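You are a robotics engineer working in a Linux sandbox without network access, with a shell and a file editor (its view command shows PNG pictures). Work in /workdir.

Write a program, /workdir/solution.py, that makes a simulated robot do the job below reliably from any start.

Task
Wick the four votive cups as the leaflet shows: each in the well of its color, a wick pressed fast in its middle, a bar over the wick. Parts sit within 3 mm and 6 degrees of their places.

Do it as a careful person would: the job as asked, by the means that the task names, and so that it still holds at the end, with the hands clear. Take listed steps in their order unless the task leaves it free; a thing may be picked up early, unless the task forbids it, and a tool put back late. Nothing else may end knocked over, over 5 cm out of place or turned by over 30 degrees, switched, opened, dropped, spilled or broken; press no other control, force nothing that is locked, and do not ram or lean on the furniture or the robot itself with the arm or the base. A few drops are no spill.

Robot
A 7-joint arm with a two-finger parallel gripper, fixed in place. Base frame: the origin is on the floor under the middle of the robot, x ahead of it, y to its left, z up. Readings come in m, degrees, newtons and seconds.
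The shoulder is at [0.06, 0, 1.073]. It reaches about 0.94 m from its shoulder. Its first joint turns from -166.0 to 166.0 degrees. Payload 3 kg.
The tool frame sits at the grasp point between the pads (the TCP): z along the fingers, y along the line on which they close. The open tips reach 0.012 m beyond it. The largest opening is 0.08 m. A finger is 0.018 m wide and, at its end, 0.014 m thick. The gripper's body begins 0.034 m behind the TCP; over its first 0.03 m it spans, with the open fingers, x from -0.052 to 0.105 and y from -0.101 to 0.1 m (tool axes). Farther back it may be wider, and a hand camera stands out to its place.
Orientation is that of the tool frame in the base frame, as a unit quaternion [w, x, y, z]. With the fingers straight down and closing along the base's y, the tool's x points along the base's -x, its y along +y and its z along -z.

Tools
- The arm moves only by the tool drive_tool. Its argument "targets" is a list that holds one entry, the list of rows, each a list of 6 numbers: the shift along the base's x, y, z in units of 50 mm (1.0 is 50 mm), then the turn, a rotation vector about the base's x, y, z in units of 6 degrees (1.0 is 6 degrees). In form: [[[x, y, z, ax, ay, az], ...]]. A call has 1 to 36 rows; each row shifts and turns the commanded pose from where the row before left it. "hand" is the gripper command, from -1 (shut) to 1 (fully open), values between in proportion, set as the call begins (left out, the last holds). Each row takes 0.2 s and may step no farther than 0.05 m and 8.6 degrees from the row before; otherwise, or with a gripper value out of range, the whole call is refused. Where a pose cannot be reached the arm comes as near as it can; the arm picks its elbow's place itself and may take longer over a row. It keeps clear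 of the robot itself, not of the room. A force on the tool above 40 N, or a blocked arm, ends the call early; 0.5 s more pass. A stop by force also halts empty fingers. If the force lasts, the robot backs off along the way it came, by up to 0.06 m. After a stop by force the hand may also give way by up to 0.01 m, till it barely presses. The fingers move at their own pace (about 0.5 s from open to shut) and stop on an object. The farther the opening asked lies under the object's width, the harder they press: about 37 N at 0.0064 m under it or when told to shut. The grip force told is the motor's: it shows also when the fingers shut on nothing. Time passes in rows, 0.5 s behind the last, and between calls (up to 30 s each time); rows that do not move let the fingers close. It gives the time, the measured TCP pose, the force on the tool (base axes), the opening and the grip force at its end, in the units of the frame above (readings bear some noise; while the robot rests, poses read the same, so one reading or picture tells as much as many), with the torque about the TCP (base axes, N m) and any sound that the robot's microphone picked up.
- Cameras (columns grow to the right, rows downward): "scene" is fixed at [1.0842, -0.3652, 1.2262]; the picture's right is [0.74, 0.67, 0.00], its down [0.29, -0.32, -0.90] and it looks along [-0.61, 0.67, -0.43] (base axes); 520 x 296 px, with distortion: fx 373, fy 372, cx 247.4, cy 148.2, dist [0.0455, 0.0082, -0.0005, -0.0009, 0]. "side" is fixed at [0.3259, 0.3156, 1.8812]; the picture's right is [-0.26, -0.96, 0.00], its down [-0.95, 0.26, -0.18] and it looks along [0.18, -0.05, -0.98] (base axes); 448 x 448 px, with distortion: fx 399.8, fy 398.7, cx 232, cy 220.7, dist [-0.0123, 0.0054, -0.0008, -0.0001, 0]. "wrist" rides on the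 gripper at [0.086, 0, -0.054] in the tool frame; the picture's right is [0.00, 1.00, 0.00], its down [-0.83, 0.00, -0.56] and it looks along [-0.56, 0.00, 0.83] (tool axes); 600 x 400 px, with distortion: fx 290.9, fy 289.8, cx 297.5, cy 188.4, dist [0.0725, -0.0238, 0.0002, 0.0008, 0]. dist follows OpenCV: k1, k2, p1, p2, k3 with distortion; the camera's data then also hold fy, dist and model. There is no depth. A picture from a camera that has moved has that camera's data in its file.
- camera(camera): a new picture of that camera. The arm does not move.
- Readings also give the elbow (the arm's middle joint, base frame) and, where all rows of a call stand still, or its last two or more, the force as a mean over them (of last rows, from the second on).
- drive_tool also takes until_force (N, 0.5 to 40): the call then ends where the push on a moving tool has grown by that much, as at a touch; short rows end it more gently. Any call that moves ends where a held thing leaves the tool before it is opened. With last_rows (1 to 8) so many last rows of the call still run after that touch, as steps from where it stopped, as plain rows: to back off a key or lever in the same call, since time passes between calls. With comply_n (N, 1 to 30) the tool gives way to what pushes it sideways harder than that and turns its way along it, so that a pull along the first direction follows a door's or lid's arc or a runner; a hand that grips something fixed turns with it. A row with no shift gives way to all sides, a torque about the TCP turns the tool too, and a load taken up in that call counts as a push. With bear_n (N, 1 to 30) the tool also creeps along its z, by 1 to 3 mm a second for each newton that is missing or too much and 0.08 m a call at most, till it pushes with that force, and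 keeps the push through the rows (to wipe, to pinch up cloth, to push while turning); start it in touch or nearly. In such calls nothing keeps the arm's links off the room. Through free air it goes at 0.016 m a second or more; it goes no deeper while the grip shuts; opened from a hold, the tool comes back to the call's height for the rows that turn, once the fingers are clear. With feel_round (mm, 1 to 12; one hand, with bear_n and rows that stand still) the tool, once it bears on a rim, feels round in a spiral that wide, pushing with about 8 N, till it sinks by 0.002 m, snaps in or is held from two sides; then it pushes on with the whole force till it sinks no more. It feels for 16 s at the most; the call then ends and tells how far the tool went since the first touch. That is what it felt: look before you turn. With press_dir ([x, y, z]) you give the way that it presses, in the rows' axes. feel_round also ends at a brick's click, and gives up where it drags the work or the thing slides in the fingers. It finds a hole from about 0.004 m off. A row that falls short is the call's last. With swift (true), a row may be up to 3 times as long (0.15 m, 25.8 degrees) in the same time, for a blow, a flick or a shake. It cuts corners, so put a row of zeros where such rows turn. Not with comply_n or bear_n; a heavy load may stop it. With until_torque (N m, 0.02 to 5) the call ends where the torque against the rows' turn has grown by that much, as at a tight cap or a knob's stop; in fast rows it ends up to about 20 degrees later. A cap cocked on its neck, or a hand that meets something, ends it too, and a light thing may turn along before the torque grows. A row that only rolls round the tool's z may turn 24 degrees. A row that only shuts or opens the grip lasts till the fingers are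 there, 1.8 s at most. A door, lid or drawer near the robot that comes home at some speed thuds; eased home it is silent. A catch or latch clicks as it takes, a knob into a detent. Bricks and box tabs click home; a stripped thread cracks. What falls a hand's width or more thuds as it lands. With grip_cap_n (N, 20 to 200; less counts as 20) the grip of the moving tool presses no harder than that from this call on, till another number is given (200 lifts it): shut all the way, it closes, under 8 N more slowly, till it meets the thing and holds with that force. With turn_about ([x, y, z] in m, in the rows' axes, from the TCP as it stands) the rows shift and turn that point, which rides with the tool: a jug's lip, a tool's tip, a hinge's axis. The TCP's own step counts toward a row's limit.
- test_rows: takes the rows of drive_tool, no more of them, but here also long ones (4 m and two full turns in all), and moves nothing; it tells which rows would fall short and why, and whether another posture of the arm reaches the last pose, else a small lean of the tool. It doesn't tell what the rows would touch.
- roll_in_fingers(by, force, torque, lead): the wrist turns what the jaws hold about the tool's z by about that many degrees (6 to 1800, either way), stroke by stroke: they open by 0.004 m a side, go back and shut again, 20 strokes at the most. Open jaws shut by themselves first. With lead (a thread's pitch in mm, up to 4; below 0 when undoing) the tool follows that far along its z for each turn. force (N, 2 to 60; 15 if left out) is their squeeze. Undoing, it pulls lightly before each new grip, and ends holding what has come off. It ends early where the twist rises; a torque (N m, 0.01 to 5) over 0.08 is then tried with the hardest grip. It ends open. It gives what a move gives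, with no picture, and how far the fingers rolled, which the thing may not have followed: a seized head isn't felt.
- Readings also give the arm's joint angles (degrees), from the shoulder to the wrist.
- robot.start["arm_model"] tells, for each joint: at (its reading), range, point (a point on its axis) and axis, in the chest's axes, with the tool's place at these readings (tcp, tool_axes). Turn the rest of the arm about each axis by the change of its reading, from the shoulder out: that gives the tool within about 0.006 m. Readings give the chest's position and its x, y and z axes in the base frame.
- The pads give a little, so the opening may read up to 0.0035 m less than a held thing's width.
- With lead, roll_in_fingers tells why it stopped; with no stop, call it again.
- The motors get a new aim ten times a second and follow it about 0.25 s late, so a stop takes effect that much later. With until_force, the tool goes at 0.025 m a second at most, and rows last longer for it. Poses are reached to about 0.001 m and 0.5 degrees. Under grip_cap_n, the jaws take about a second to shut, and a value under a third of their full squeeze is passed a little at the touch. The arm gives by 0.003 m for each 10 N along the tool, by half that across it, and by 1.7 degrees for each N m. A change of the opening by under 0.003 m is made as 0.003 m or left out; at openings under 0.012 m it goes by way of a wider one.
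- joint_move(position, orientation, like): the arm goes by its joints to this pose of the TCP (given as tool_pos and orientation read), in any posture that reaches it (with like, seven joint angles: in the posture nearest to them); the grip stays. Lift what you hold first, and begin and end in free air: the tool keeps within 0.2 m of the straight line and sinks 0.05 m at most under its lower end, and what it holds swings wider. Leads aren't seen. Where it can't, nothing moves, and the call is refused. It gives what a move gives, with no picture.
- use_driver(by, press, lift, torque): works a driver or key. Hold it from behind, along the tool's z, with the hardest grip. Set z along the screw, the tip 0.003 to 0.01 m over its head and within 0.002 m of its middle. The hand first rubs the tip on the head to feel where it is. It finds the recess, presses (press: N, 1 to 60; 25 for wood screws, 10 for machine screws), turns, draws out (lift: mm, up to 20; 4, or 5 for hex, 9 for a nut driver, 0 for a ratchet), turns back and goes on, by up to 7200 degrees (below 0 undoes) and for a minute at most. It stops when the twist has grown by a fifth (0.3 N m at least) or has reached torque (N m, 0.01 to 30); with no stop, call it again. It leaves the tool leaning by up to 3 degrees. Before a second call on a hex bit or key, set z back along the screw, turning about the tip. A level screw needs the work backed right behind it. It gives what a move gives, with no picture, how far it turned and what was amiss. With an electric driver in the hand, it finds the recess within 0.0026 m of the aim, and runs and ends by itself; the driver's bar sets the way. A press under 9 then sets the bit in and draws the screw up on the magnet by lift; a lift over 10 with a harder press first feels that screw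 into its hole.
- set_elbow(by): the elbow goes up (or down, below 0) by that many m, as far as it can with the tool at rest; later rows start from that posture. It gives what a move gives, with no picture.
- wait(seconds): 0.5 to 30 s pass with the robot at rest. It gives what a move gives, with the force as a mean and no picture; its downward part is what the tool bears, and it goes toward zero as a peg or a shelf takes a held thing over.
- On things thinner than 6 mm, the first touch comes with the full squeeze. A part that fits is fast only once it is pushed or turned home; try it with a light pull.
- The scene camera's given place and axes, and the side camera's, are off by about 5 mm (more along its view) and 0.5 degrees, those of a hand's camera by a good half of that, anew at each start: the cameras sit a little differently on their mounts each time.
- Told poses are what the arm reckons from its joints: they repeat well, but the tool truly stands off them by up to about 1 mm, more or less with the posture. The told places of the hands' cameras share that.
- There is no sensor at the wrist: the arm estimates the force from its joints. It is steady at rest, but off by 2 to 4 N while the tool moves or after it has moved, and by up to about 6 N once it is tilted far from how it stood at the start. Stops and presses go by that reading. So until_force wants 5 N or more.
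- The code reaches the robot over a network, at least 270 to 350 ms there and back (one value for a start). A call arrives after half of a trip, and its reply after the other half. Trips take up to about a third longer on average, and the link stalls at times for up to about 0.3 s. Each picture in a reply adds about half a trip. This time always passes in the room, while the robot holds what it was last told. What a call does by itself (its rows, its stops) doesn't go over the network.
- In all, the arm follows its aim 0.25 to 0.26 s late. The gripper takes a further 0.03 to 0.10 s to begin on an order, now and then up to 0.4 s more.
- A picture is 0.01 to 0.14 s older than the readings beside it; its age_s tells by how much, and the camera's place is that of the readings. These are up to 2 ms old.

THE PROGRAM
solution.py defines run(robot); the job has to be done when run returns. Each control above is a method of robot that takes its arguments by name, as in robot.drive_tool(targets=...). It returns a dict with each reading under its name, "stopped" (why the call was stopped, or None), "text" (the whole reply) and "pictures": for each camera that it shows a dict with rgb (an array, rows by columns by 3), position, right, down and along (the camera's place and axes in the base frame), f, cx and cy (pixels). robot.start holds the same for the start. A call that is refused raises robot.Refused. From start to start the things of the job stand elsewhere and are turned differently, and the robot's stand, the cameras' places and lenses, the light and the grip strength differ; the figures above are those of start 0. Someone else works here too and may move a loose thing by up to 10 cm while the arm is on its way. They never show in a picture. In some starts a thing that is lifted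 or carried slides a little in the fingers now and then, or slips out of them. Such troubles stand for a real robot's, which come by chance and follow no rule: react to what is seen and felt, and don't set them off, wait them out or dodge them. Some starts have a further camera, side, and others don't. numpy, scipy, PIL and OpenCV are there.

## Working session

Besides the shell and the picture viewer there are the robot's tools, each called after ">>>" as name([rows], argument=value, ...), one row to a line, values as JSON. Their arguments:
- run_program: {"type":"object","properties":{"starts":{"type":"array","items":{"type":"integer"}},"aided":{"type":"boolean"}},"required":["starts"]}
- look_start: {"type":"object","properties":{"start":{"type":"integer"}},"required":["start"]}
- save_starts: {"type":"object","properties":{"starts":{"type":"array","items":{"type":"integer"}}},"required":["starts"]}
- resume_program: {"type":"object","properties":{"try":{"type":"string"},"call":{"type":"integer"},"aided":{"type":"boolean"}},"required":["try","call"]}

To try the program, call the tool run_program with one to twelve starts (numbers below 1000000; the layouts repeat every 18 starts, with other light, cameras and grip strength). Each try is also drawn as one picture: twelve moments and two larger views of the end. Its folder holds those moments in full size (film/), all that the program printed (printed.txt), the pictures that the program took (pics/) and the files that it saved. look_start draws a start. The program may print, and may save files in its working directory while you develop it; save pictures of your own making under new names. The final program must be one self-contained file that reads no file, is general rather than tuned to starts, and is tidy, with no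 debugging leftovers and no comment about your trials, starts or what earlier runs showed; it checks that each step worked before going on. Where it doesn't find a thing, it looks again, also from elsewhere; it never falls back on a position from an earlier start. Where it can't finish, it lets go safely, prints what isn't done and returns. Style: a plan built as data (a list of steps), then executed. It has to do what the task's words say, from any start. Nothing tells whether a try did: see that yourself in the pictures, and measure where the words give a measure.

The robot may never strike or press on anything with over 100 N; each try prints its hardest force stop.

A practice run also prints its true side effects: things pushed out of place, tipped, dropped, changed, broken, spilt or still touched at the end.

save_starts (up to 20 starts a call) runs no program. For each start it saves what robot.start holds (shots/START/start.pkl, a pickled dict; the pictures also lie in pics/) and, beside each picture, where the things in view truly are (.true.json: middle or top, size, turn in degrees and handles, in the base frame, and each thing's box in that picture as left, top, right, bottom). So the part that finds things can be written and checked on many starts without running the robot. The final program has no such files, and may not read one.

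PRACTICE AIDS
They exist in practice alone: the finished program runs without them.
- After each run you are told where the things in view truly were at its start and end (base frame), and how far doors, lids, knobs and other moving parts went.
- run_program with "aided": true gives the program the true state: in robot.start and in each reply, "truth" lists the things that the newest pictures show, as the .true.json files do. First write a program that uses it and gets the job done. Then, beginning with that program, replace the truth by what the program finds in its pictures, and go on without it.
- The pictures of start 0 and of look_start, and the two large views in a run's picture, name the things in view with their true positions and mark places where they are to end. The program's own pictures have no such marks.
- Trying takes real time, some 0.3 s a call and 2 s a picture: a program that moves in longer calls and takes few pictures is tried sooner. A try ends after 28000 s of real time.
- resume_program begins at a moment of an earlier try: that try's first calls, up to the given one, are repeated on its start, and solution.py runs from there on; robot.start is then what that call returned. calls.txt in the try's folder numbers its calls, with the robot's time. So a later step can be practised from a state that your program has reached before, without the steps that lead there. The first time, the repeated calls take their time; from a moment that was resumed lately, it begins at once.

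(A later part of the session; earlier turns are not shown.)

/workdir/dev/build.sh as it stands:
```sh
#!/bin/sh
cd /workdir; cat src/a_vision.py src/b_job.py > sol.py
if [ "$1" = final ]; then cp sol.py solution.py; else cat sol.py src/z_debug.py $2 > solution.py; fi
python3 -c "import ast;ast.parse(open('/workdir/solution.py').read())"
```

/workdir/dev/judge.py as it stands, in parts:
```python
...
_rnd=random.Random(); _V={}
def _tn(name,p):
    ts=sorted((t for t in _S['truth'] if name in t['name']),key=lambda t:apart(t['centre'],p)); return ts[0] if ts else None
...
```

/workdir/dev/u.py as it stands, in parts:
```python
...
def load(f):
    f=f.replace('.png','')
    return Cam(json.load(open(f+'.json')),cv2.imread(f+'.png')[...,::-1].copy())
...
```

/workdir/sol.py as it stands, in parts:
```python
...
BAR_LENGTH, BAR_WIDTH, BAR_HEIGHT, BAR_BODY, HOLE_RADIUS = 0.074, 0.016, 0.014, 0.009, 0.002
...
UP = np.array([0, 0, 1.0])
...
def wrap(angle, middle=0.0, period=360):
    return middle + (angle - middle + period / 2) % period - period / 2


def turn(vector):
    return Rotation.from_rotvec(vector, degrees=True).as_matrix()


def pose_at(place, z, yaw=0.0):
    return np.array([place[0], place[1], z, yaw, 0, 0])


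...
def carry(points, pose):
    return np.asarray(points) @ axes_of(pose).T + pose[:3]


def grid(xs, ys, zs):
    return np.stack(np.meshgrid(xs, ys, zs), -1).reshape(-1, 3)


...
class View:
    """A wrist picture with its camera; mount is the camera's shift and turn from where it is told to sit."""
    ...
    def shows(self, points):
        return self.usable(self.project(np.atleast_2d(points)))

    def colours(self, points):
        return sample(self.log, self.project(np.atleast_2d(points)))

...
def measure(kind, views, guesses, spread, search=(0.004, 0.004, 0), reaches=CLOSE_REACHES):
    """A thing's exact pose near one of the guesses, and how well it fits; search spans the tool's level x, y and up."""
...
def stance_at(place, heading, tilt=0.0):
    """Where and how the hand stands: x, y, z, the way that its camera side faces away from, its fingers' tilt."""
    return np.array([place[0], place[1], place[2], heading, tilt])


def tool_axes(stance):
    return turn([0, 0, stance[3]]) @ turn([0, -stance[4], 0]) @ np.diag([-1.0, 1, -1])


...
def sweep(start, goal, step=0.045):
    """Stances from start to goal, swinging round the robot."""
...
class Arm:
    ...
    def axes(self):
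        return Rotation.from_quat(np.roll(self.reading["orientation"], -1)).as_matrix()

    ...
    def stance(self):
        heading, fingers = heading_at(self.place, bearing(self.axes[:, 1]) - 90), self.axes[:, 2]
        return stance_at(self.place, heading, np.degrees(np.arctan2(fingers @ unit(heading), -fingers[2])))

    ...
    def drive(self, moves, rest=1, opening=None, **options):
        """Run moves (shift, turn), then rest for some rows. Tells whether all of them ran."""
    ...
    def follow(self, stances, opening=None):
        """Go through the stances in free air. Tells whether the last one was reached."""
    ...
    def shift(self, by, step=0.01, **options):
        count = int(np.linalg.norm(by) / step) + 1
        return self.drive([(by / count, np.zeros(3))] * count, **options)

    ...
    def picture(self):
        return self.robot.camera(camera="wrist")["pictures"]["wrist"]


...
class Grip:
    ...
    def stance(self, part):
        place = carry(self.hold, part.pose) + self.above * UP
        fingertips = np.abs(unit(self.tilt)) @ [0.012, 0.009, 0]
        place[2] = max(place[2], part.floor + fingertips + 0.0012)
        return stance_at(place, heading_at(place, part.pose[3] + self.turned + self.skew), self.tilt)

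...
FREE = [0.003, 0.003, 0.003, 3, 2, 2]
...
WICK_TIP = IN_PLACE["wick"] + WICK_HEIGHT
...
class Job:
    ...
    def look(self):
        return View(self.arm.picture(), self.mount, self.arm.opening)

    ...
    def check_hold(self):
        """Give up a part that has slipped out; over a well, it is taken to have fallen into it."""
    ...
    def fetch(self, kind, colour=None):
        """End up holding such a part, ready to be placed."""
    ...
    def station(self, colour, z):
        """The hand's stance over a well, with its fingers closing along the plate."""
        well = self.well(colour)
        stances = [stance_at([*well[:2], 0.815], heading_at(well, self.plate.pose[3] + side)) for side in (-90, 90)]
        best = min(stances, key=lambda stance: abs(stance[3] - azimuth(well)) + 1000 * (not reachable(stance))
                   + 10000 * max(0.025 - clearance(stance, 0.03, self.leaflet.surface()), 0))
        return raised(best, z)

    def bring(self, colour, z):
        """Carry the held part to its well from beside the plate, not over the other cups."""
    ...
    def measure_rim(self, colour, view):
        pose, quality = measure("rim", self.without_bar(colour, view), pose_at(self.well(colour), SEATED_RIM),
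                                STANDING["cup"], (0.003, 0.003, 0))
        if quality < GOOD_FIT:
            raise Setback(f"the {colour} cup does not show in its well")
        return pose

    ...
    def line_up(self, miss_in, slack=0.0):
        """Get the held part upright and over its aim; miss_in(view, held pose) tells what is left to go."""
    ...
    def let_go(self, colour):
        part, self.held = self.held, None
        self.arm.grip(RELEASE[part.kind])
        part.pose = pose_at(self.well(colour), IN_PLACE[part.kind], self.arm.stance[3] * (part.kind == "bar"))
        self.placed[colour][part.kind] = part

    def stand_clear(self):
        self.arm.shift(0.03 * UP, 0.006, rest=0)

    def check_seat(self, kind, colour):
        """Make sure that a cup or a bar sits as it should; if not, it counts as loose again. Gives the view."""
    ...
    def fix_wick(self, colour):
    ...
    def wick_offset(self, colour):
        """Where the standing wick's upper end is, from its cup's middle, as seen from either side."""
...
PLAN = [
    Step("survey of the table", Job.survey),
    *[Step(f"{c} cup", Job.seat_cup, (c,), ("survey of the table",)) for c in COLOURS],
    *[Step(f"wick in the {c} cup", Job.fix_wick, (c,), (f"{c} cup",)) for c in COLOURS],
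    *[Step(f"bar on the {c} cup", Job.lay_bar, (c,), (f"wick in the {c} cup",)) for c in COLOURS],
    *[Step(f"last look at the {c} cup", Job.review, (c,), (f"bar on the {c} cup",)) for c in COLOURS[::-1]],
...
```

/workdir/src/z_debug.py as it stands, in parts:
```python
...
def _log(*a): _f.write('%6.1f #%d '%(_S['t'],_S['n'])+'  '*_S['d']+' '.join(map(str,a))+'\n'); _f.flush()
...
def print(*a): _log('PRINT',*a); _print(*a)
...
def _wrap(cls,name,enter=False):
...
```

```bash
cd /workdir && cat > dev/exp14.py <<'EOF'


# ---- bench: does joint_move reach positions between the millimetre steps
def run(robot):
    a=Arm(robot); out=open('trials.txt','w'); s=stance_at([0.128,0.572,0.95],84)
    a.follow(sweep(a.stance,s)+sweep(s,stance_at([0.128,0.572,0.83],84),0.02))
    a.drive([],rest=5); p0=a.place; aim=np.zeros(3); v0=View(a.picture(),np.zeros(6),0.08); P=pose_at([0.128,0.572],0.76,-6)
    P=measure('plate',v0,P,FREE,(0.006,0.006,0))[0]; pts=carry(grid(np.linspace(-.1,.1,200),np.linspace(-.06,.06,120),0),P); pts=pts[v0.shows(pts)]; c0=v0.colours(pts)[:,1]; T=turn([0,0,-84])
    q=np.roll(Rotation.from_matrix(tool_axes(s)).as_quat(),1).tolist(); t0=[a.reading['time_s']]
    def see(tag):
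        dt=a.reading['time_s']-t0[0]; v=View(a.picture(),np.zeros(6),0.08); rot=Rotation.from_matrix(v.axes@v0.axes.T).as_rotvec(degrees=True); v.place,v.axes=v0.place,v0.axes; ok=v.shows(pts-aim)
        def r(x): e=(v.colours(pts-x/1000)[:,1]-c0)[ok]; return e-e.mean()
        last=least_squares(r,(a.place-p0)*1000+1e-3,x_scale=1,jac=lambda x:np.stack([(r(x+0.1*e)-r(x-0.1*e))/0.2 for e in np.eye(3)],1),max_nfev=8).x
        out.write('%s aim %s told %s seen %s rot %s dt %.1f %s\n'%(tag,np.round(T@aim*1000,2),np.round(T@(a.place-p0)*1000,1),np.round(T@last,2),np.round(T@rot,2),dt,np.round(np.array(a.reading['elbow'])*1000))); out.flush()
        t0[0]=a.reading['time_s']
    def jm(tag,d,like=True):
        nonlocal aim
        aim=aim+T.T@np.array(d,float)/1000
        try: a.reading=robot.joint_move(position=(p0+aim).tolist(),orientation=q,**(dict(like=a.reading['joint angles']) if like else {}))
        except robot.Refused as e: out.write('refused %s\n'%e)
        see(tag)
    def dr(tag,d,n=1):
        nonlocal aim
        d=T.T@np.array(d,float)/1000; aim=aim+d; a.drive([(d/n,np.zeros(3))]*n,rest=2); see(tag)
    jm('j0',[0,0,0]); out.write(a.reading['text']+'\n')
    for i in range(6): jm('jx',[0.25,0,0])
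    for i in range(6): jm('jy',[0,0.25,0])
    dr('rest',[0,0,0]); dr('dz',[0,0,-5]); dr('dz',[0,0,5])
    for i in range(4): jm('jup',[0.25,0,5]); jm('jdn',[0,0,-5])
    dr('rest',[0,0,0])
    for i in range(3): jm('jz',[0,0,-10])
    dr('rest',[0,0,0])
EOF
cat sol.py dev/exp14.py > solution.py && python3 -c "import ast;ast.parse(open('solution.py').read())"
```

```text
(no output)
```

>>> run_program(starts=[137], aided=true)

```text
start 137: the program ran to its end; ended at 52 s after 61 calls; force stops 0; side effects: none; picture: runs/053_start137/film.png
truly, at the start (base frame, m): pouring plate middle [0.128, 0.572, 0.75], turned -6.0 degrees; white votive cup middle [-0.07, 0.416, 0.766], turned -59.0 degrees; votive wick middle [0.335, 0.539, 0.777], turned 8.0 degrees; centering bar middle [0.312, 0.434, 0.747], turned -142.0 degrees; green votive cup middle [-0.122, 0.599, 0.766], turned -139.0 degrees; votive wick middle [0.413, 0.54, 0.777], turned -149.0 degrees; centering bar middle [0.369, 0.45, 0.747], turned 90.0 degrees; blue votive cup middle [-0.252, 0.621, 0.766], turned 95.0 degrees; votive wick middle [0.385, 0.703, 0.777], turned 5.0 degrees; centering bar middle [0.475, 0.659, 0.747], turned -62.0 degrees; red votive cup middle [0.131, 0.432, 0.766], turned -148.0 degrees; votive wick middle [0.394, 0.629, 0.777], turned 15.0 degrees; centering bar middle [0.476, 0.377, 0.747], turned 91.0 degrees
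truly, at the end (base frame, m): pouring plate middle [0.128, 0.572, 0.75], turned -6.0 degrees; white votive cup middle [-0.07, 0.416, 0.766], turned -59.0 degrees; votive wick middle [0.335, 0.539, 0.777], turned 8.0 degrees; centering bar middle [0.312, 0.434, 0.747], turned -142.0 degrees; green votive cup middle [-0.122, 0.599, 0.766], turned -139.0 degrees; votive wick middle [0.413, 0.54, 0.777], turned -149.0 degrees; centering bar middle [0.369, 0.45, 0.747], turned 90.0 degrees; blue votive cup middle [-0.252, 0.621, 0.766], turned 95.0 degrees; votive wick middle [0.385, 0.703, 0.777], turned 5.0 degrees; centering bar middle [0.475, 0.659, 0.747], turned -62.0 degrees; red votive cup middle [0.131, 0.432, 0.766], turned -148.0 degrees; votive wick middle [0.394, 0.629, 0.777], turned 15.0 degrees; centering bar middle [0.476, 0.377, 0.747], turned 91.0 degrees; leaflet middle [0.125, 0.81, 0.873], turned 8.0 degrees
```

```bash
cd /workdir && cat runs/053_start137/trials.txt
```

```text
j0 aim [0. 0. 0.] told [0. 0. 0.] seen [-0. -0.  0.] rot [0. 0. 0.] dt 1.4 [ 126.  208. 1316.]
time_s: 8.1
tool_pos: [0.1275, 0.5719, 0.8306]
orientation: [-0.001, -0.668, 0.744, -0.002]
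force: [0.7, -0.6, 0.2]
moment: [0.08, 0.17, -0.08]
opening: 0.08
grasp_force: 0.1
joint angles: [66.3, 27.7, 16.5, 121.1, -14.1, 33.3, 9.1]
elbow: [0.126, 0.208, 1.3159]
chest position: [-0.0001, 0.0, 1.0729]
chest axes: [[1.0, 0.0, 0.0], [0.0, 1.0, 0.0], [0.0, 0.0, 1.0]]
jx aim [0.25 0.   0.  ] told [0. 0. 0.] seen [-0.01 -0.   -0.  ] rot [0. 0. 0.] dt 1.5 [ 126.  208. 1316.]
jx aim [0.5 0.  0. ] told [0. 0. 0.] seen [ 0. -0.  0.] rot [0. 0. 0.] dt 1.5 [ 126.  208. 1316.]
jx aim [ 0.75 -0.    0.  ] told [ 1.  -0.4 -0.1] seen [ 0.63 -0.11  0.14] rot [ 0.02 -0.   -0.02] dt 1.5 [ 126.  208. 1316.]
jx aim [1. 0. 0.] told [ 0.8 -0.3  0. ] seen [ 0.64 -0.11  0.19] rot [ 0.02 -0.   -0.02] dt 1.5 [ 126.  208. 1316.]
jx aim [1.25 0.   0.  ] told [ 0.8 -0.3  0. ] seen [ 0.64 -0.12  0.18] rot [ 0.02 -0.   -0.02] dt 1.5 [ 126.  208. 1316.]
jx aim [ 1.5 -0.   0. ] told [ 1.8 -0.3  0. ] seen [ 1.61 -0.35  0.16] rot [ 0.01  0.02 -0.01] dt 1.4 [ 126.  209. 1315.]
jy aim [1.5  0.25 0.  ] told [ 1.7 -0.3  0. ] seen [ 1.61 -0.35  0.21] rot [ 0.01  0.01 -0.02] dt 1.5 [ 126.  209. 1315.]
jy aim [1.5 0.5 0. ] told [1.8 0.5 0.3] seen [1.82 0.57 0.18] rot [ 0.01  0.02 -0.01] dt 1.5 [ 126.  209. 1315.]
jy aim [1.5  0.75 0.  ] told [1.9 0.5 0.3] seen [1.84 0.57 0.22] rot [ 0.01  0.02 -0.01] dt 1.5 [ 126.  209. 1315.]
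jy aim [1.5 1.  0. ] told [1.9 0.5 0.3] seen [1.84 0.55 0.22] rot [ 0.01  0.02 -0.01] dt 1.4 [ 126.  209. 1315.]
jy aim [1.5  1.25 0.  ] told [1.2 1.8 0.3] seen [1.14 1.78 0.27] rot [ 0.   -0.01  0.  ] dt 1.5 [ 125.  209. 1316.]
jy aim [1.5 1.5 0. ] told [1.2 1.7 0.2] seen [1.12 1.76 0.22] rot [ 0.   -0.01 -0.01] dt 1.5 [ 125.  209. 1316.]
rest aim [1.5 1.5 0. ] told [1.2 1.7 0.2] seen [1.12 1.75 0.24] rot [ 0.   -0.01 -0.01] dt 1.9 [ 125.  209. 1316.]
dz aim [ 1.5  1.5 -5. ] told [ 1.   1.6 -5. ] seen [ 1.09  1.74 -4.86] rot [ 0.    0.   -0.01] dt 1.8 [ 126.  211. 1313.]
dz aim [1.5 1.5 0. ] told [1.4 1.4 0.2] seen [1.31 1.53 0.23] rot [ 0.03  0.01 -0.02] dt 1.9 [ 125.  209. 1316.]
jup aim [1.75 1.5  5.  ] told [1.2 1.4 5. ] seen [1.27 1.54 5.  ] rot [-0.   -0.   -0.04] dt 1.5 [ 125.  206. 1318.]
jdn aim [1.75 1.5  0.  ] told [1.6 1.6 0.2] seen [1.39 1.55 0.28] rot [0.01 0.01 0.  ] dt 1.5 [ 125.  209. 1316.]
jup aim [2.  1.5 5. ] told [2.3 1.2 4.9] seen [1.83 1.36 4.81] rot [ 0.02  0.01 -0.01] dt 1.5 [ 125.  207. 1318.]
jdn aim [2.  1.5 0. ] told [2.2 1.4 0. ] seen [1.95 1.36 0.18] rot [ 0.   -0.01 -0.01] dt 1.5 [ 126.  209. 1315.]
jup aim [2.25 1.5  5.  ] told [1.9 1.2 4.3] seen [1.88 1.31 4.48] rot [ 0.02  0.   -0.02] dt 1.5 [ 125.  207. 1317.]
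jdn aim [2.25 1.5  0.  ] told [2.2 1.3 0.5] seen [1.93 1.31 0.62] rot [ 0.    0.   -0.01] dt 1.5 [ 126.  209. 1315.]
jup aim [2.5 1.5 5. ] told [2.  1.1 4.8] seen [2.   1.26 4.9 ] rot [0.03 0.   0.01] dt 1.5 [ 125.  207. 1317.]
jdn aim [2.5 1.5 0. ] told [2.5 1.3 0.2] seen [2.14 1.23 0.21] rot [ 0.02  0.01 -0.02] dt 1.5 [ 126.  209. 1315.]
rest aim [2.5 1.5 0. ] told [2.5 1.2 0.3] seen [2.12 1.2  0.23] rot [ 0.02  0.01 -0.03] dt 1.9 [ 126.  209. 1315.]
jz aim [  2.5   1.5 -10. ] told [ 2.4  1.4 -9.8] seen [ 2.25  1.6  -9.68] rot [ 0.01 -0.01 -0.02] dt 1.5 [ 127.  214. 1310.]
jz aim [  2.5   1.5 -20. ] told [  2.3   1.7 -19.8] seen [  2.15   1.75 -19.28] rot [0.02 0.01 0.  ] dt 1.5 [ 129.  219. 1305.]
jz aim [  2.5   1.5 -30. ] told [  2.6   1.3 -30.1] seen [  2.15   1.56 -29.41] rot [ 0.01 -0.   -0.01] dt 1.6 [ 130.  225. 1299.]
rest aim [  2.5   1.5 -30. ] told [  2.5   1.5 -30. ] seen [  2.09   1.59 -29.38] rot [ 0.01  0.01 -0.  ] dt 1.9 [ 130.  224. 1300.]
```

```bash
cd /workdir
cat > dev/exp15.py <<'EOF'


# ---- bench: let the bar slide down the wick (needs dev/judge.py before it)
VARY=False
def lay_bar(self, colour):
    if "bar" not in self.placed[colour]:
        if colour not in self.pressed:
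            self.fix_wick(colour)
        self.fetch("bar")
        self.bring(colour, 0.885)
        offset = self.wick_offset(colour)
        self.arm.shift(self.station(colour, 0.872)[:3] - self.arm.place, 0.02, rest=0)
        self.arm.shift(-0.014 * UP, 0.006)
        self.check_hold(); M=[]
        def miss_in(view,bar): M.append(self.measure_rim(colour, view)[:3] + offset - carry([0, 0, -0.005], bar)); return M[-1]
        bar = self.line_up(miss_in); inside=_rnd.choice([0.0015,0.0035])
        self.arm.shift((WICK_TIP-inside+BAR_HEIGHT-bar[2])*UP,0.003); self.look(); n=_S['n']
        self.check_hold()
        self.let_go(colour); self.look(); b=_tn('bar',self.arm.place)
        _log('SLID',_json.dumps(dict(c=colour,inside=inside,n=n,miss=np.round(M[-1]@self.arm.axes*1000,2)[:2].tolist(),bar=[b['centre'],b['tilt'],round(float(wrap(b.get('turn',0)-self.arm.stance[3],0,180)),1)],text=[x for x in self.arm.reading['text'].split('\n') if 'sound' in x or 'heard' in x])))
        self.stand_clear()
    self.check_seat("bar", colour)
Job.lay_bar=lay_bar; _wrap(Job,'lay_bar',True)
PLAN[:]=PLAN[:13]
for _st in PLAN: _st.action=getattr(Job,_st.action.__name__)
EOF
sh dev/build.sh x "dev/judge.py dev/exp15.py"; python3 - <<'EOF'
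import json
print(json.load(open('/workdir/runs/052_start145/log.json'))[20]['truth'][0])
EOF
```

```text
{'name': 'pouring plate', 'centre': [0.224, 0.479, 0.75], 'size': [0.35, 0.11, 0.02], 'yaw': -130.0, 'tilt': 0, 'foot_top_z': [0.74, 0.76]}
```

```bash
cd /workdir && sed -i "s/b.get('turn',0)/b['yaw']/" dev/exp15.py && sh dev/build.sh x "dev/judge.py dev/exp15.py"
```

```text
(no output)
```

>>> run_program(starts=[142,143,144,145,146,147,148,149,150,151,152,153], aided=true)

```text
start 142: the program ran to its end; ended at 829 s after 476 calls; force stops 0; side effects: vt cup white on the floor; vt wick1 on the floor; vt bar1 on the floor; vt wick2 on the floor; vt bar2 on the floor; vt cup blue on the floor; picture: runs/054_start142/film.png
truly, at the start (base frame, m): pouring plate middle [0.029, 0.636, 0.75], turned -20.0 degrees; white votive cup middle [-0.184, 0.426, 0.766], turned -134.0 degrees; votive wick middle [0.292, 0.631, 0.777], turned -153.0 degrees; centering bar middle [0.317, 0.711, 0.747], turned 36.0 degrees; green votive cup middle [0.182, 0.433, 0.766], turned -7.0 degrees; votive wick middle [0.336, 0.575, 0.777], turned 2.0 degrees; centering bar middle [0.318, 0.517, 0.747], turned 19.0 degrees; blue votive cup middle [-0.07, 0.46, 0.766], turned 106.0 degrees; votive wick middle [0.438, 0.498, 0.777], turned -75.0 degrees; centering bar middle [0.34, 0.431, 0.747], turned 116.0 degrees; red votive cup middle [-0.336, 0.619, 0.766], turned -125.0 degrees; votive wick middle [0.436, 0.629, 0.777], turned 145.0 degrees; centering bar middle [0.42, 0.429, 0.747], turned 89.0 degrees
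truly, at the end (base frame, m): pouring plate middle [0.029, 0.636, 0.75], turned -20.0 degrees; white votive cup middle [0.708, -0.356, 0.026], turned 7.0 degrees; votive wick middle [0.768, 0.088, 0.027], turned -84.0 degrees; centering bar middle [0.775, -0.541, 0.007], turned 172.0 degrees; green votive cup middle [-5.311, -11.873, -60.0], turned 14.0 degrees; votive wick middle [0.793, -0.506, 0.027], turned -78.0 degrees; centering bar middle [0.452, 0.077, 0.009], turned -78.0 degrees; blue votive cup middle [0.751, 0.087, 0.027], turned 96.0 degrees; votive wick middle [0.898, -0.802, 0.005], turned -10.0 degrees; centering bar middle [0.681, 0.474, 0.007], turned -103.0 degrees; red votive cup middle [0.81, -0.502, 0.028], turned 102.0 degrees; votive wick middle [0.198, -0.488, 0.005], turned 115.0 degrees; centering bar middle [0.792, -0.214, 0.008], turned 47.0 degrees
truly, parts that move: blue mailer right inner wall turns from 90 (shut) to 0 (open) degrees: 0 at the start, 0 to 0 on the way, 0 at the end
wick in the blue cup: the wick slipped out of the fingers
All four cups are wicked.

start 143: the program ran to its end; ended at 857 s after 493 calls; force stops 0; side effects: vt cup white on the floor; vt wick1 on the floor; vt bar1 on the floor; vt cup green on the floor; vt wick2 on the floor; vt bar2 on the floor; picture: runs/054_start143/film.png
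truly, at the start (base frame, m): pouring plate middle [0.188, 0.715, 0.75], turned -5.0 degrees; white votive cup middle [0.026, 0.554, 0.766], turned -26.0 degrees; votive wick middle [0.344, 0.6, 0.777], turned 6.0 degrees; centering bar middle [0.325, 0.501, 0.747], turned -173.0 degrees; green votive cup middle [0.166, 0.536, 0.766], turned -82.0 degrees; votive wick middle [0.398, 0.744, 0.777], turned -20.0 degrees; centering bar middle [0.467, 0.583, 0.747], turned 122.0 degrees; blue votive cup middle [-0.067, 0.758, 0.766], turned -103.0 degrees; votive wick middle [0.444, 0.764, 0.777], turned 19.0 degrees; centering bar middle [0.472, 0.478, 0.747], turned 100.0 degrees; red votive cup middle [-0.2, 0.47, 0.766], turned -63.0 degrees; votive wick middle [0.489, 0.735, 0.777], turned -83.0 degrees; centering bar middle [0.533, 0.548, 0.747], turned 87.0 degrees
truly, at the end (base frame, m): pouring plate middle [0.188, 0.715, 0.75], turned -5.0 degrees; white votive cup middle [1.144, -0.543, 0.028], turned -19.0 degrees; votive wick middle [0.379, -0.199, 0.005], turned -154.0 degrees; centering bar middle [0.293, -0.43, 0.008], turned 76.0 degrees; green votive cup middle [0.606, -0.393, 0.028], turned -65.0 degrees; votive wick middle [0.651, -0.441, 0.005], turned -134.0 degrees; centering bar middle [0.03, -0.277, 0.008], turned -76.0 degrees; blue votive cup middle [0.169, -0.22, 0.028], turned 162.0 degrees; votive wick middle [0.533, -0.141, 0.005], turned -144.0 degrees; centering bar middle [0.75, -0.605, 0.307], turned 121.0 degrees; red votive cup middle [0.409, -0.323, 0.026], turned -38.0 degrees; votive wick middle [0.379, -0.367, 0.005], turned 58.0 degrees; centering bar middle [0.92, -0.615, 0.108], turned 88.0 degrees
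truly, parts that move: blue mailer right inner wall turns from 90 (shut) to 0 (open) degrees: 0 at the start, 0 to 0 on the way, 0 at the end
All four cups are wicked.

start 144: the program ran to its end; ended at 846 s after 469 calls; force stops 0; side effects: vt wick1 on the floor; vt bar1 on the floor; vt cup green on the floor; vt wick2 on the floor; vt bar2 on the floor; vt cup blue on the floor; picture: runs/054_start144/film.png
truly, at the start (base frame, m): pouring plate middle [0.602, 0.407, 0.75], turned 94.0 degrees; white votive cup middle [0.293, 0.68, 0.766], turned 23.0 degrees; votive wick middle [0.762, 0.277, 0.777], turned -44.0 degrees; centering bar middle [0.657, 0.154, 0.747], turned 17.0 degrees; green votive cup middle [0.422, 0.274, 0.766], turned -146.0 degrees; votive wick middle [0.798, 0.257, 0.777], turned -55.0 degrees; centering bar middle [0.862, 0.343, 0.747], turned 164.0 degrees; blue votive cup middle [0.44, 0.625, 0.766], turned -111.0 degrees; votive wick middle [0.838, 0.134, 0.777], turned -11.0 degrees; centering bar middle [0.725, 0.007, 0.747], turned 51.0 degrees; red votive cup middle [0.284, 0.474, 0.766], turned -29.0 degrees; votive wick middle [0.801, 0.091, 0.777], turned -57.0 degrees; centering bar middle [0.689, 0.107, 0.747], turned 54.0 degrees
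truly, at the end (base frame, m): pouring plate middle [0.602, 0.407, 0.75], turned 94.0 degrees; white votive cup middle [-10.625, -6.027, -59.994], turned -29.0 degrees; votive wick middle [0.355, -0.358, 0.049], turned -2.0 degrees; centering bar middle [0.128, -0.545, 0.007], turned 33.0 degrees; green votive cup middle [0.343, -0.417, 0.034], turned -162.0 degrees; votive wick middle [0.178, -0.378, 0.005], turned -173.0 degrees; centering bar middle [0.534, -0.062, 0.007], turned 43.0 degrees; blue votive cup middle [0.178, -0.457, 0.028], turned 44.0 degrees; votive wick middle [0.423, -0.452, 0.005], turned 64.0 degrees; centering bar middle [0.77, -0.472, 0.008], turned -25.0 degrees; red votive cup middle [0.359, -0.355, 0.032], turned -31.0 degrees; votive wick middle [0.34, -0.414, 0.051], turned -46.0 degrees; centering bar middle [0.191, -0.663, 0.008], turned -152.0 degrees
truly, parts that move: blue mailer right inner wall turns from 90 (shut) to 0 (open) degrees: 0 at the start, 0 to 0 on the way, 0 at the end
All four cups are wicked.

start 145: the program ran to its end; ended at 861 s after 450 calls; force stops 0; side effects: vt cup white on the floor; vt wick1 on the floor; vt bar1 on the floor; vt cup green on the floor; vt wick2 on the floor; vt bar2 on the floor; picture: runs/054_start145/film.png
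truly, at the start (base frame, m): pouring plate middle [0.224, 0.479, 0.75], turned -130.0 degrees; white votive cup middle [0.128, 0.672, 0.766], turned -86.0 degrees; votive wick middle [0.578, 0.399, 0.777], turned -22.0 degrees; centering bar middle [0.453, 0.48, 0.747], turned -45.0 degrees; green votive cup middle [0.154, 0.803, 0.766], turned -5.0 degrees; votive wick middle [0.625, 0.368, 0.777], turned -28.0 degrees; centering bar middle [0.722, 0.366, 0.747], turned 42.0 degrees; blue votive cup middle [-0.039, 0.611, 0.766], turned -92.0 degrees; votive wick middle [0.593, 0.172, 0.777], turned -70.0 degrees; centering bar middle [0.425, 0.089, 0.747], turned 67.0 degrees; red votive cup middle [0.072, 0.534, 0.766], turned -33.0 degrees; votive wick middle [0.518, 0.182, 0.777], turned -34.0 degrees; centering bar middle [0.446, 0.201, 0.747], turned 10.0 degrees
truly, at the end (base frame, m): pouring plate middle [0.224, 0.479, 0.75], turned -130.0 degrees; white votive cup middle [0.667, -0.034, 0.027], turned -94.0 degrees; votive wick middle [0.584, -0.39, 0.005], turned 147.0 degrees; centering bar middle [1.163, -0.383, 0.008], turned 132.0 degrees; green votive cup middle [0.841, -0.634, 0.027], turned 149.0 degrees; votive wick middle [0.403, -0.185, 0.005], turned -143.0 degrees; centering bar middle [0.3, -0.618, 0.008], turned -146.0 degrees; blue votive cup middle [0.773, -0.643, 0.028], turned 7.0 degrees; votive wick middle [0.833, -0.649, 0.028], turned 149.0 degrees; centering bar middle [0.135, -0.803, 0.007], turned 74.0 degrees; red votive cup middle [0.575, -0.25, 0.026], turned -37.0 degrees; votive wick middle [0.684, -0.035, 0.028], turned 86.0 degrees; centering bar middle [0.273, -0.764, 0.007], turned 163.0 degrees
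truly, parts that move: blue mailer right inner wall turns from 90 (shut) to 0 (open) degrees: 0 at the start, 0 to 0 on the way, 0 at the end
All four cups are wicked.

start 146: the program ran to its end; ended at 862 s after 515 calls; force stops 0; side effects: vt cup white on the floor; vt wick1 on the floor; vt wick2 on the floor; vt bar2 on the floor; vt wick3 on the floor; vt bar3 on the floor; picture: runs/054_start146/film.png
truly, at the start (base frame, m): pouring plate middle [0.31, 0.586, 0.75], turned -139.0 degrees; white votive cup middle [0.185, 0.658, 0.766], turned -85.0 degrees; votive wick middle [0.48, 0.448, 0.777], turned 171.0 degrees; centering bar middle [0.407, 0.47, 0.747], turned 150.0 degrees; green votive cup middle [0.11, 0.576, 0.766], turned 19.0 degrees; votive wick middle [0.541, 0.441, 0.777], turned 87.0 degrees; centering bar middle [0.617, 0.508, 0.747], turned -142.0 degrees; blue votive cup middle [0.028, 0.644, 0.766], turned 163.0 degrees; votive wick middle [0.721, 0.342, 0.777], turned -60.0 degrees; centering bar middle [0.67, 0.463, 0.747], turned -103.0 degrees; red votive cup middle [0.109, 0.736, 0.766], turned 79.0 degrees; votive wick middle [0.693, 0.29, 0.777], turned -7.0 degrees; centering bar middle [0.518, 0.128, 0.747], turned 28.0 degrees
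truly, at the end (base frame, m): pouring plate middle [0.31, 0.586, 0.75], turned -139.0 degrees; white votive cup middle [0.542, -0.84, 0.026], turned 69.0 degrees; votive wick middle [0.433, -1.0, 0.037], turned 129.0 degrees; centering bar middle [0.228, 0.045, 0.053], turned 86.0 degrees; green votive cup middle [-12.23, -4.5, -59.997], turned -7.0 degrees; votive wick middle [0.561, -0.228, 0.013], turned -125.0 degrees; centering bar middle [0.096, -0.731, 0.007], turned 116.0 degrees; blue votive cup middle [-13.644, -3.086, -59.996], turned 172.0 degrees; votive wick middle [0.49, -0.162, 0.008], turned 33.0 degrees; centering bar middle [0.257, 0.479, 0.008], turned -18.0 degrees; red votive cup middle [0.74, 0.462, 0.028], turned 42.0 degrees; votive wick middle [0.728, 0.475, 0.028], turned 41.0 degrees; centering bar middle [0.5, 0.018, 0.01], turned -134.0 degrees
truly, parts that move: blue mailer right inner wall turns from 90 (shut) to 0 (open) degrees: 0 at the start, 0 to 0 on the way, 0 at the end
bar on the white cup: the bar slipped out of the fingers
All four cups are wicked.

start 147: the program ran to its end; ended at 832 s after 464 calls; force stops 0; side effects: vt cup white on the floor; vt wick1 on the floor; vt bar1 on the floor; vt cup green on the floor; vt wick2 on the floor; vt bar2 on the floor; picture: runs/054_start147/film.png
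truly, at the start (base frame, m): pouring plate middle [0.444, 0.598, 0.75], turned 124.0 degrees; white votive cup middle [0.101, 0.637, 0.766], turned -91.0 degrees; votive wick middle [0.569, 0.375, 0.777], turned 154.0 degrees; centering bar middle [0.429, 0.342, 0.747], turned -171.0 degrees; green votive cup middle [0.254, 0.508, 0.766], turned -152.0 degrees; votive wick middle [0.693, 0.447, 0.777], turned -36.0 degrees; centering bar middle [0.666, 0.337, 0.747], turned -168.0 degrees; blue votive cup middle [0.228, 0.752, 0.766], turned -94.0 degrees; votive wick middle [0.741, 0.241, 0.777], turned -167.0 degrees; centering bar middle [0.66, 0.198, 0.747], turned -142.0 degrees; red votive cup middle [0.356, 0.409, 0.766], turned -79.0 degrees; votive wick middle [0.815, 0.212, 0.777], turned -158.0 degrees; centering bar middle [0.793, 0.305, 0.747], turned 82.0 degrees
truly, at the end (base frame, m): pouring plate middle [0.444, 0.598, 0.75], turned 123.0 degrees; white votive cup middle [0.429, -1.457, 0.027], turned 75.0 degrees; votive wick middle [0.506, -0.573, 0.008], turned 111.0 degrees; centering bar middle [0.36, -0.632, 0.008], turned -146.0 degrees; green votive cup middle [0.938, -1.752, 0.028], turned 117.0 degrees; votive wick middle [0.547, -0.338, 0.005], turned -102.0 degrees; centering bar middle [0.623, -0.787, 0.008], turned 112.0 degrees; blue votive cup middle [0.511, -0.274, 0.027], turned -85.0 degrees; votive wick middle [0.944, -1.099, 0.005], turned 172.0 degrees; centering bar middle [0.616, -1.009, 0.007], turned 82.0 degrees; red votive cup middle [0.512, -0.21, 0.028], turned 151.0 degrees; votive wick middle [0.528, -0.272, 0.028], turned -85.0 degrees; centering bar middle [0.486, -0.581, 0.008], turned 123.0 degrees
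truly, parts that move: blue mailer right inner wall turns from 90 (shut) to 0 (open) degrees: 0 at the start, 0 to 0 on the way, 0 at the end
All four cups are wicked.

start 148: the program ran to its end; ended at 840 s after 489 calls; force stops 0; side effects: vt cup white on the floor; vt wick1 on the floor; vt bar1 on the floor; vt cup green on the floor; vt wick2 on the floor; vt bar2 on the floor; picture: runs/054_start148/film.png
truly, at the start (base frame, m): pouring plate middle [0.011, 0.654, 0.75], turned 1.0 degrees; white votive cup middle [-0.153, 0.51, 0.766], turned 112.0 degrees; votive wick middle [0.274, 0.728, 0.777], turned 17.0 degrees; centering bar middle [0.361, 0.532, 0.747], turned 109.0 degrees; green votive cup middle [0.26, 0.593, 0.766], turned -113.0 degrees; votive wick middle [0.299, 0.528, 0.777], turned -14.0 degrees; centering bar middle [0.389, 0.724, 0.747], turned 25.0 degrees; blue votive cup middle [-0.057, 0.419, 0.766], turned 61.0 degrees; votive wick middle [0.439, 0.579, 0.777], turned 26.0 degrees; centering bar middle [0.433, 0.412, 0.747], turned 128.0 degrees; red votive cup middle [0.099, 0.507, 0.766], turned -19.0 degrees; votive wick middle [0.533, 0.517, 0.777], turned 75.0 degrees; centering bar middle [0.543, 0.405, 0.747], turned 93.0 degrees
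truly, at the end (base frame, m): pouring plate middle [0.011, 0.654, 0.75], turned 1.0 degrees; white votive cup middle [0.771, -0.206, 0.027], turned 153.0 degrees; votive wick middle [0.203, -0.738, 0.005], turned 175.0 degrees; centering bar middle [0.159, -0.316, 0.007], turned -112.0 degrees; green votive cup middle [0.785, -0.045, 0.027], turned -15.0 degrees; votive wick middle [0.763, -0.221, 0.027], turned -27.0 degrees; centering bar middle [0.082, -0.451, 0.007], turned -42.0 degrees; blue votive cup middle [0.574, -0.05, 0.026], turned 60.0 degrees; votive wick middle [0.78, -0.062, 0.028], turned -15.0 degrees; centering bar middle [0.881, -0.549, 0.108], turned 86.0 degrees; red votive cup middle [0.347, -0.353, 0.028], turned 0.0 degrees; votive wick middle [0.53, 0.193, 0.005], turned 99.0 degrees; centering bar middle [0.703, -0.556, 0.007], turned 163.0 degrees
truly, parts that move: blue mailer right inner wall turns from 90 (shut) to 0 (open) degrees: 0 at the start, 0 to 0 on the way, 0 at the end
All four cups are wicked.

start 149: the program ran to its end; ended at 851 s after 488 calls; force stops 0; side effects: vt cup white on the floor; vt wick1 on the floor; vt wick2 on the floor; vt wick3 on the floor; vt cup red on the floor; vt bar4 on the floor; picture: runs/054_start149/film.png
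truly, at the start (base frame, m): pouring plate middle [0.165, 0.588, 0.75], turned -165.0 degrees; white votive cup middle [-0.24, 0.633, 0.766], turned 113.0 degrees; votive wick middle [0.309, 0.722, 0.777], turned -15.0 degrees; centering bar middle [0.415, 0.501, 0.747], turned 90.0 degrees; green votive cup middle [-0.125, 0.729, 0.766], turned -5.0 degrees; votive wick middle [0.408, 0.68, 0.777], turned 7.0 degrees; centering bar middle [0.473, 0.764, 0.747], turned -55.0 degrees; blue votive cup middle [-0.301, 0.519, 0.766], turned 59.0 degrees; votive wick middle [0.408, 0.642, 0.777], turned -3.0 degrees; centering bar middle [0.468, 0.554, 0.747], turned -66.0 degrees; red votive cup middle [-0.085, 0.543, 0.766], turned -170.0 degrees; votive wick middle [0.456, 0.656, 0.777], turned -35.0 degrees; centering bar middle [0.518, 0.459, 0.747], turned 110.0 degrees
truly, at the end (base frame, m): pouring plate middle [0.165, 0.588, 0.75], turned -165.0 degrees; white votive cup middle [0.771, -0.118, 0.028], turned 142.0 degrees; votive wick middle [-0.129, -0.019, 0.005], turned 179.0 degrees; centering bar middle [0.209, 0.588, 0.806], turned 96.0 degrees; green votive cup middle [0.209, 0.588, 0.778], turned 5.0 degrees; votive wick middle [0.423, 0.012, 0.005], turned -33.0 degrees; centering bar middle [0.564, -0.801, 0.531], turned 0.0 degrees; blue votive cup middle [-7.209, -11.821, -59.999], turned 11.0 degrees; votive wick middle [1.002, -0.619, 0.028], turned 145.0 degrees; centering bar middle [0.189, 0.123, 0.053], turned -139.0 degrees; red votive cup middle [0.992, -0.634, 0.028], turned -35.0 degrees; votive wick middle [0.209, 0.588, 0.795], turned 39.0 degrees; centering bar middle [0.42, -0.546, 0.007], turned 120.0 degrees
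truly, parts that move: blue mailer right inner wall turns from 90 (shut) to 0 (open) degrees: 0 at the start, 0 to 0 on the way, 0 at the end
bar on the red cup: the bar slipped out of the fingers
All four cups are wicked.

start 150: the program ran to its end; ended at 900 s after 506 calls; force stops 0; side effects: vt cup white on the floor; vt wick1 on the floor; vt bar1 on the floor; vt wick2 on the floor; vt bar2 on the floor; vt cup blue on the floor; picture: runs/054_start150/film.png
truly, at the start (base frame, m): pouring plate middle [0.263, 0.59, 0.75], turned 83.0 degrees; white votive cup middle [-0.205, 0.556, 0.766], turned -34.0 degrees; votive wick middle [0.433, 0.571, 0.777], turned -24.0 degrees; centering bar middle [0.119, 0.645, 0.747], turned -75.0 degrees; green votive cup middle [-0.121, 0.665, 0.766], turned -124.0 degrees; votive wick middle [0.381, 0.567, 0.777], turned -9.0 degrees; centering bar middle [0.437, 0.503, 0.747], turned 90.0 degrees; blue votive cup middle [-0.089, 0.494, 0.766], turned 103.0 degrees; votive wick middle [0.401, 0.728, 0.777], turned -13.0 degrees; centering bar middle [0.439, 0.629, 0.747], turned 12.0 degrees; red votive cup middle [0.007, 0.52, 0.766], turned -14.0 degrees; votive wick middle [0.453, 0.674, 0.777], turned 20.0 degrees; centering bar middle [0.55, 0.481, 0.747], turned 44.0 degrees
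truly, at the end (base frame, m): pouring plate middle [0.263, 0.59, 0.75], turned 83.0 degrees; white votive cup middle [0.5, -0.376, 0.026], turned -70.0 degrees; votive wick middle [0.561, -0.202, 0.005], turned 53.0 degrees; centering bar middle [0.571, -0.362, 0.007], turned 94.0 degrees; green votive cup middle [-5.201, -11.822, -59.996], turned 178.0 degrees; votive wick middle [0.43, -0.283, 0.005], turned -125.0 degrees; centering bar middle [0.627, -0.085, 0.008], turned 144.0 degrees; blue votive cup middle [0.412, -0.374, 0.028], turned -98.0 degrees; votive wick middle [0.438, -0.125, 0.027], turned -152.0 degrees; centering bar middle [0.597, -0.234, 0.008], turned 76.0 degrees; red votive cup middle [0.446, -0.141, 0.027], turned -152.0 degrees; votive wick middle [0.464, -0.436, 0.005], turned -48.0 degrees; centering bar middle [0.4, -0.408, 0.008], turned -179.0 degrees
truly, parts that move: blue mailer right inner wall turns from 90 (shut) to 0 (open) degrees: 0 at the start, 0 to 0 on the way, 0 at the end
wick in the red cup: the wick slipped out of the fingers
All four cups are wicked.

start 151: the program ran to its end; ended at 862 s after 487 calls; force stops 0; side effects: vt wick1 on the floor; vt wick2 on the floor; vt bar2 on the floor; vt cup blue on the floor; vt wick3 on the floor; vt bar3 on the floor; picture: runs/054_start151/film.png
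truly, at the start (base frame, m): pouring plate middle [0.511, 0.427, 0.75], turned -45.0 degrees; white votive cup middle [0.393, 0.386, 0.766], turned -175.0 degrees; votive wick middle [0.703, 0.414, 0.777], turned -35.0 degrees; centering bar middle [0.681, 0.462, 0.747], turned -117.0 degrees; green votive cup middle [0.547, 0.564, 0.766], turned -4.0 degrees; votive wick middle [0.697, 0.285, 0.777], turned -52.0 degrees; centering bar middle [0.635, 0.204, 0.747], turned -75.0 degrees; blue votive cup middle [0.434, 0.716, 0.766], turned -163.0 degrees; votive wick middle [0.721, 0.335, 0.777], turned -59.0 degrees; centering bar middle [0.658, 0.088, 0.747], turned -101.0 degrees; red votive cup middle [0.164, 0.624, 0.766], turned 100.0 degrees; votive wick middle [0.707, 0.222, 0.777], turned -13.0 degrees; centering bar middle [0.756, 0.136, 0.747], turned 46.0 degrees
truly, at the end (base frame, m): pouring plate middle [0.511, 0.427, 0.75], turned -45.0 degrees; white votive cup middle [-10.67, -5.986, -59.994], turned -179.0 degrees; votive wick middle [0.324, -0.136, 0.005], turned 76.0 degrees; centering bar middle [-0.088, -0.5, 0.108], turned -49.0 degrees; green votive cup middle [-12.077, -4.575, -59.996], turned 154.0 degrees; votive wick middle [0.311, -0.277, 0.049], turned 50.0 degrees; centering bar middle [0.601, 0.01, 0.03], turned 170.0 degrees; blue votive cup middle [0.517, -0.186, 0.027], turned -127.0 degrees; votive wick middle [0.534, -0.16, 0.005], turned -154.0 degrees; centering bar middle [0.69, -0.44, 0.008], turned 7.0 degrees; red votive cup middle [0.316, -0.275, 0.032], turned 133.0 degrees; votive wick middle [0.59, 0.015, 0.025], turned -66.0 degrees; centering bar middle [0.374, -0.12, 0.008], turned 8.0 degrees
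truly, parts that move: blue mailer right inner wall turns from 90 (shut) to 0 (open) degrees: 0 at the start, 0 to 0 on the way, 0 at the end
All four cups are wicked.

start 152: the program ran to its end; ended at 920 s after 569 calls; force stops 0; side effects: vt cup white on the floor; vt bar1 on the floor; vt wick2 on the floor; vt bar2 on the floor; vt cup blue on the floor; vt wick3 on the floor; picture: runs/054_start152/film.png
truly, at the start (base frame, m): pouring plate middle [0.07, 0.605, 0.75], turned 32.0 degrees; white votive cup middle [-0.237, 0.749, 0.766], turned 43.0 degrees; votive wick middle [0.256, 0.78, 0.777], turned -15.0 degrees; centering bar middle [0.282, 0.592, 0.747], turned 105.0 degrees; green votive cup middle [-0.187, 0.563, 0.766], turned -122.0 degrees; votive wick middle [0.312, 0.759, 0.777], turned -26.0 degrees; centering bar middle [0.319, 0.481, 0.747], turned 119.0 degrees; blue votive cup middle [-0.305, 0.489, 0.766], turned 6.0 degrees; votive wick middle [0.389, 0.803, 0.777], turned -4.0 degrees; centering bar middle [0.366, 0.565, 0.747], turned -38.0 degrees; red votive cup middle [-0.272, 0.654, 0.766], turned 6.0 degrees; votive wick middle [0.365, 0.705, 0.777], turned -20.0 degrees; centering bar middle [0.463, 0.595, 0.747], turned -104.0 degrees
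truly, at the end (base frame, m): pouring plate middle [0.07, 0.605, 0.75], turned 32.0 degrees; white votive cup middle [0.482, -0.03, 0.027], turned 170.0 degrees; votive wick middle [1.18, -0.45, 0.137], turned 152.0 degrees; centering bar middle [0.548, 0.037, 0.015], turned -122.0 degrees; green votive cup middle [-5.311, -11.825, -59.99], turned -129.0 degrees; votive wick middle [0.35, 0.191, 0.012], turned 23.0 degrees; centering bar middle [0.359, 0.154, 0.007], turned 36.0 degrees; blue votive cup middle [1.025, -0.022, 0.028], turned 173.0 degrees; votive wick middle [0.597, -0.01, 0.005], turned -93.0 degrees; centering bar middle [0.927, -0.256, 0.007], turned -18.0 degrees; red votive cup middle [-9.298, -11.868, -60.012], turned 31.0 degrees; votive wick middle [0.492, -0.072, 0.007], turned -163.0 degrees; centering bar middle [0.63, -0.426, 0.008], turned 130.0 degrees
truly, parts that move: blue mailer right inner wall turns from 90 (shut) to 0 (open) degrees: 0 at the start, 0 to 0 on the way, 0 at the end
All four cups are wicked.

start 153: the program ran to its end; ended at 800 s after 480 calls; force stops 0; side effects: vt cup white on the floor; vt wick1 on the floor; vt bar1 on the floor; vt cup green on the floor; vt wick2 on the floor; vt bar2 on the floor; picture: runs/054_start153/film.png
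truly, at the start (base frame, m): pouring plate middle [0.341, 0.551, 0.75], turned -161.0 degrees; white votive cup middle [0.154, 0.75, 0.766], turned -28.0 degrees; votive wick middle [0.504, 0.486, 0.777], turned -151.0 degrees; centering bar middle [0.376, 0.355, 0.747], turned 65.0 degrees; green votive cup middle [0.094, 0.622, 0.766], turned 23.0 degrees; votive wick middle [0.515, 0.337, 0.777], turned -25.0 degrees; centering bar middle [0.435, 0.27, 0.747], turned 16.0 degrees; blue votive cup middle [0.034, 0.758, 0.766], turned 179.0 degrees; votive wick middle [0.572, 0.466, 0.777], turned -63.0 degrees; centering bar middle [0.635, 0.51, 0.747], turned -13.0 degrees; red votive cup middle [0.289, 0.768, 0.766], turned -89.0 degrees; votive wick middle [0.545, 0.304, 0.777], turned 144.0 degrees; centering bar middle [0.5, 0.245, 0.747], turned -162.0 degrees
truly, at the end (base frame, m): pouring plate middle [0.341, 0.552, 0.75], turned -161.0 degrees; white votive cup middle [0.059, -0.281, 0.028], turned 141.0 degrees; votive wick middle [0.51, -1.28, 0.005], turned 142.0 degrees; centering bar middle [0.433, -1.258, 0.007], turned 44.0 degrees; green votive cup middle [2.123, -0.286, 0.027], turned 26.0 degrees; votive wick middle [0.5, -0.179, 0.038], turned 70.0 degrees; centering bar middle [0.162, -0.661, 0.007], turned -127.0 degrees; blue votive cup middle [0.304, -0.066, 0.028], turned 171.0 degrees; votive wick middle [0.151, -0.351, 0.005], turned -55.0 degrees; centering bar middle [0.081, -0.457, 0.007], turned -5.0 degrees; red votive cup middle [-15.125, -1.602, -59.994], turned -30.0 degrees; votive wick middle [0.306, -0.048, 0.028], turned -9.0 degrees; centering bar middle [0.733, 0.02, 0.007], turned 109.0 degrees
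truly, parts that move: blue mailer right inner wall turns from 90 (shut) to 0 (open) degrees: 0 at the start, 0 to 0 on the way, 0 at the end
All four cups are wicked.
```

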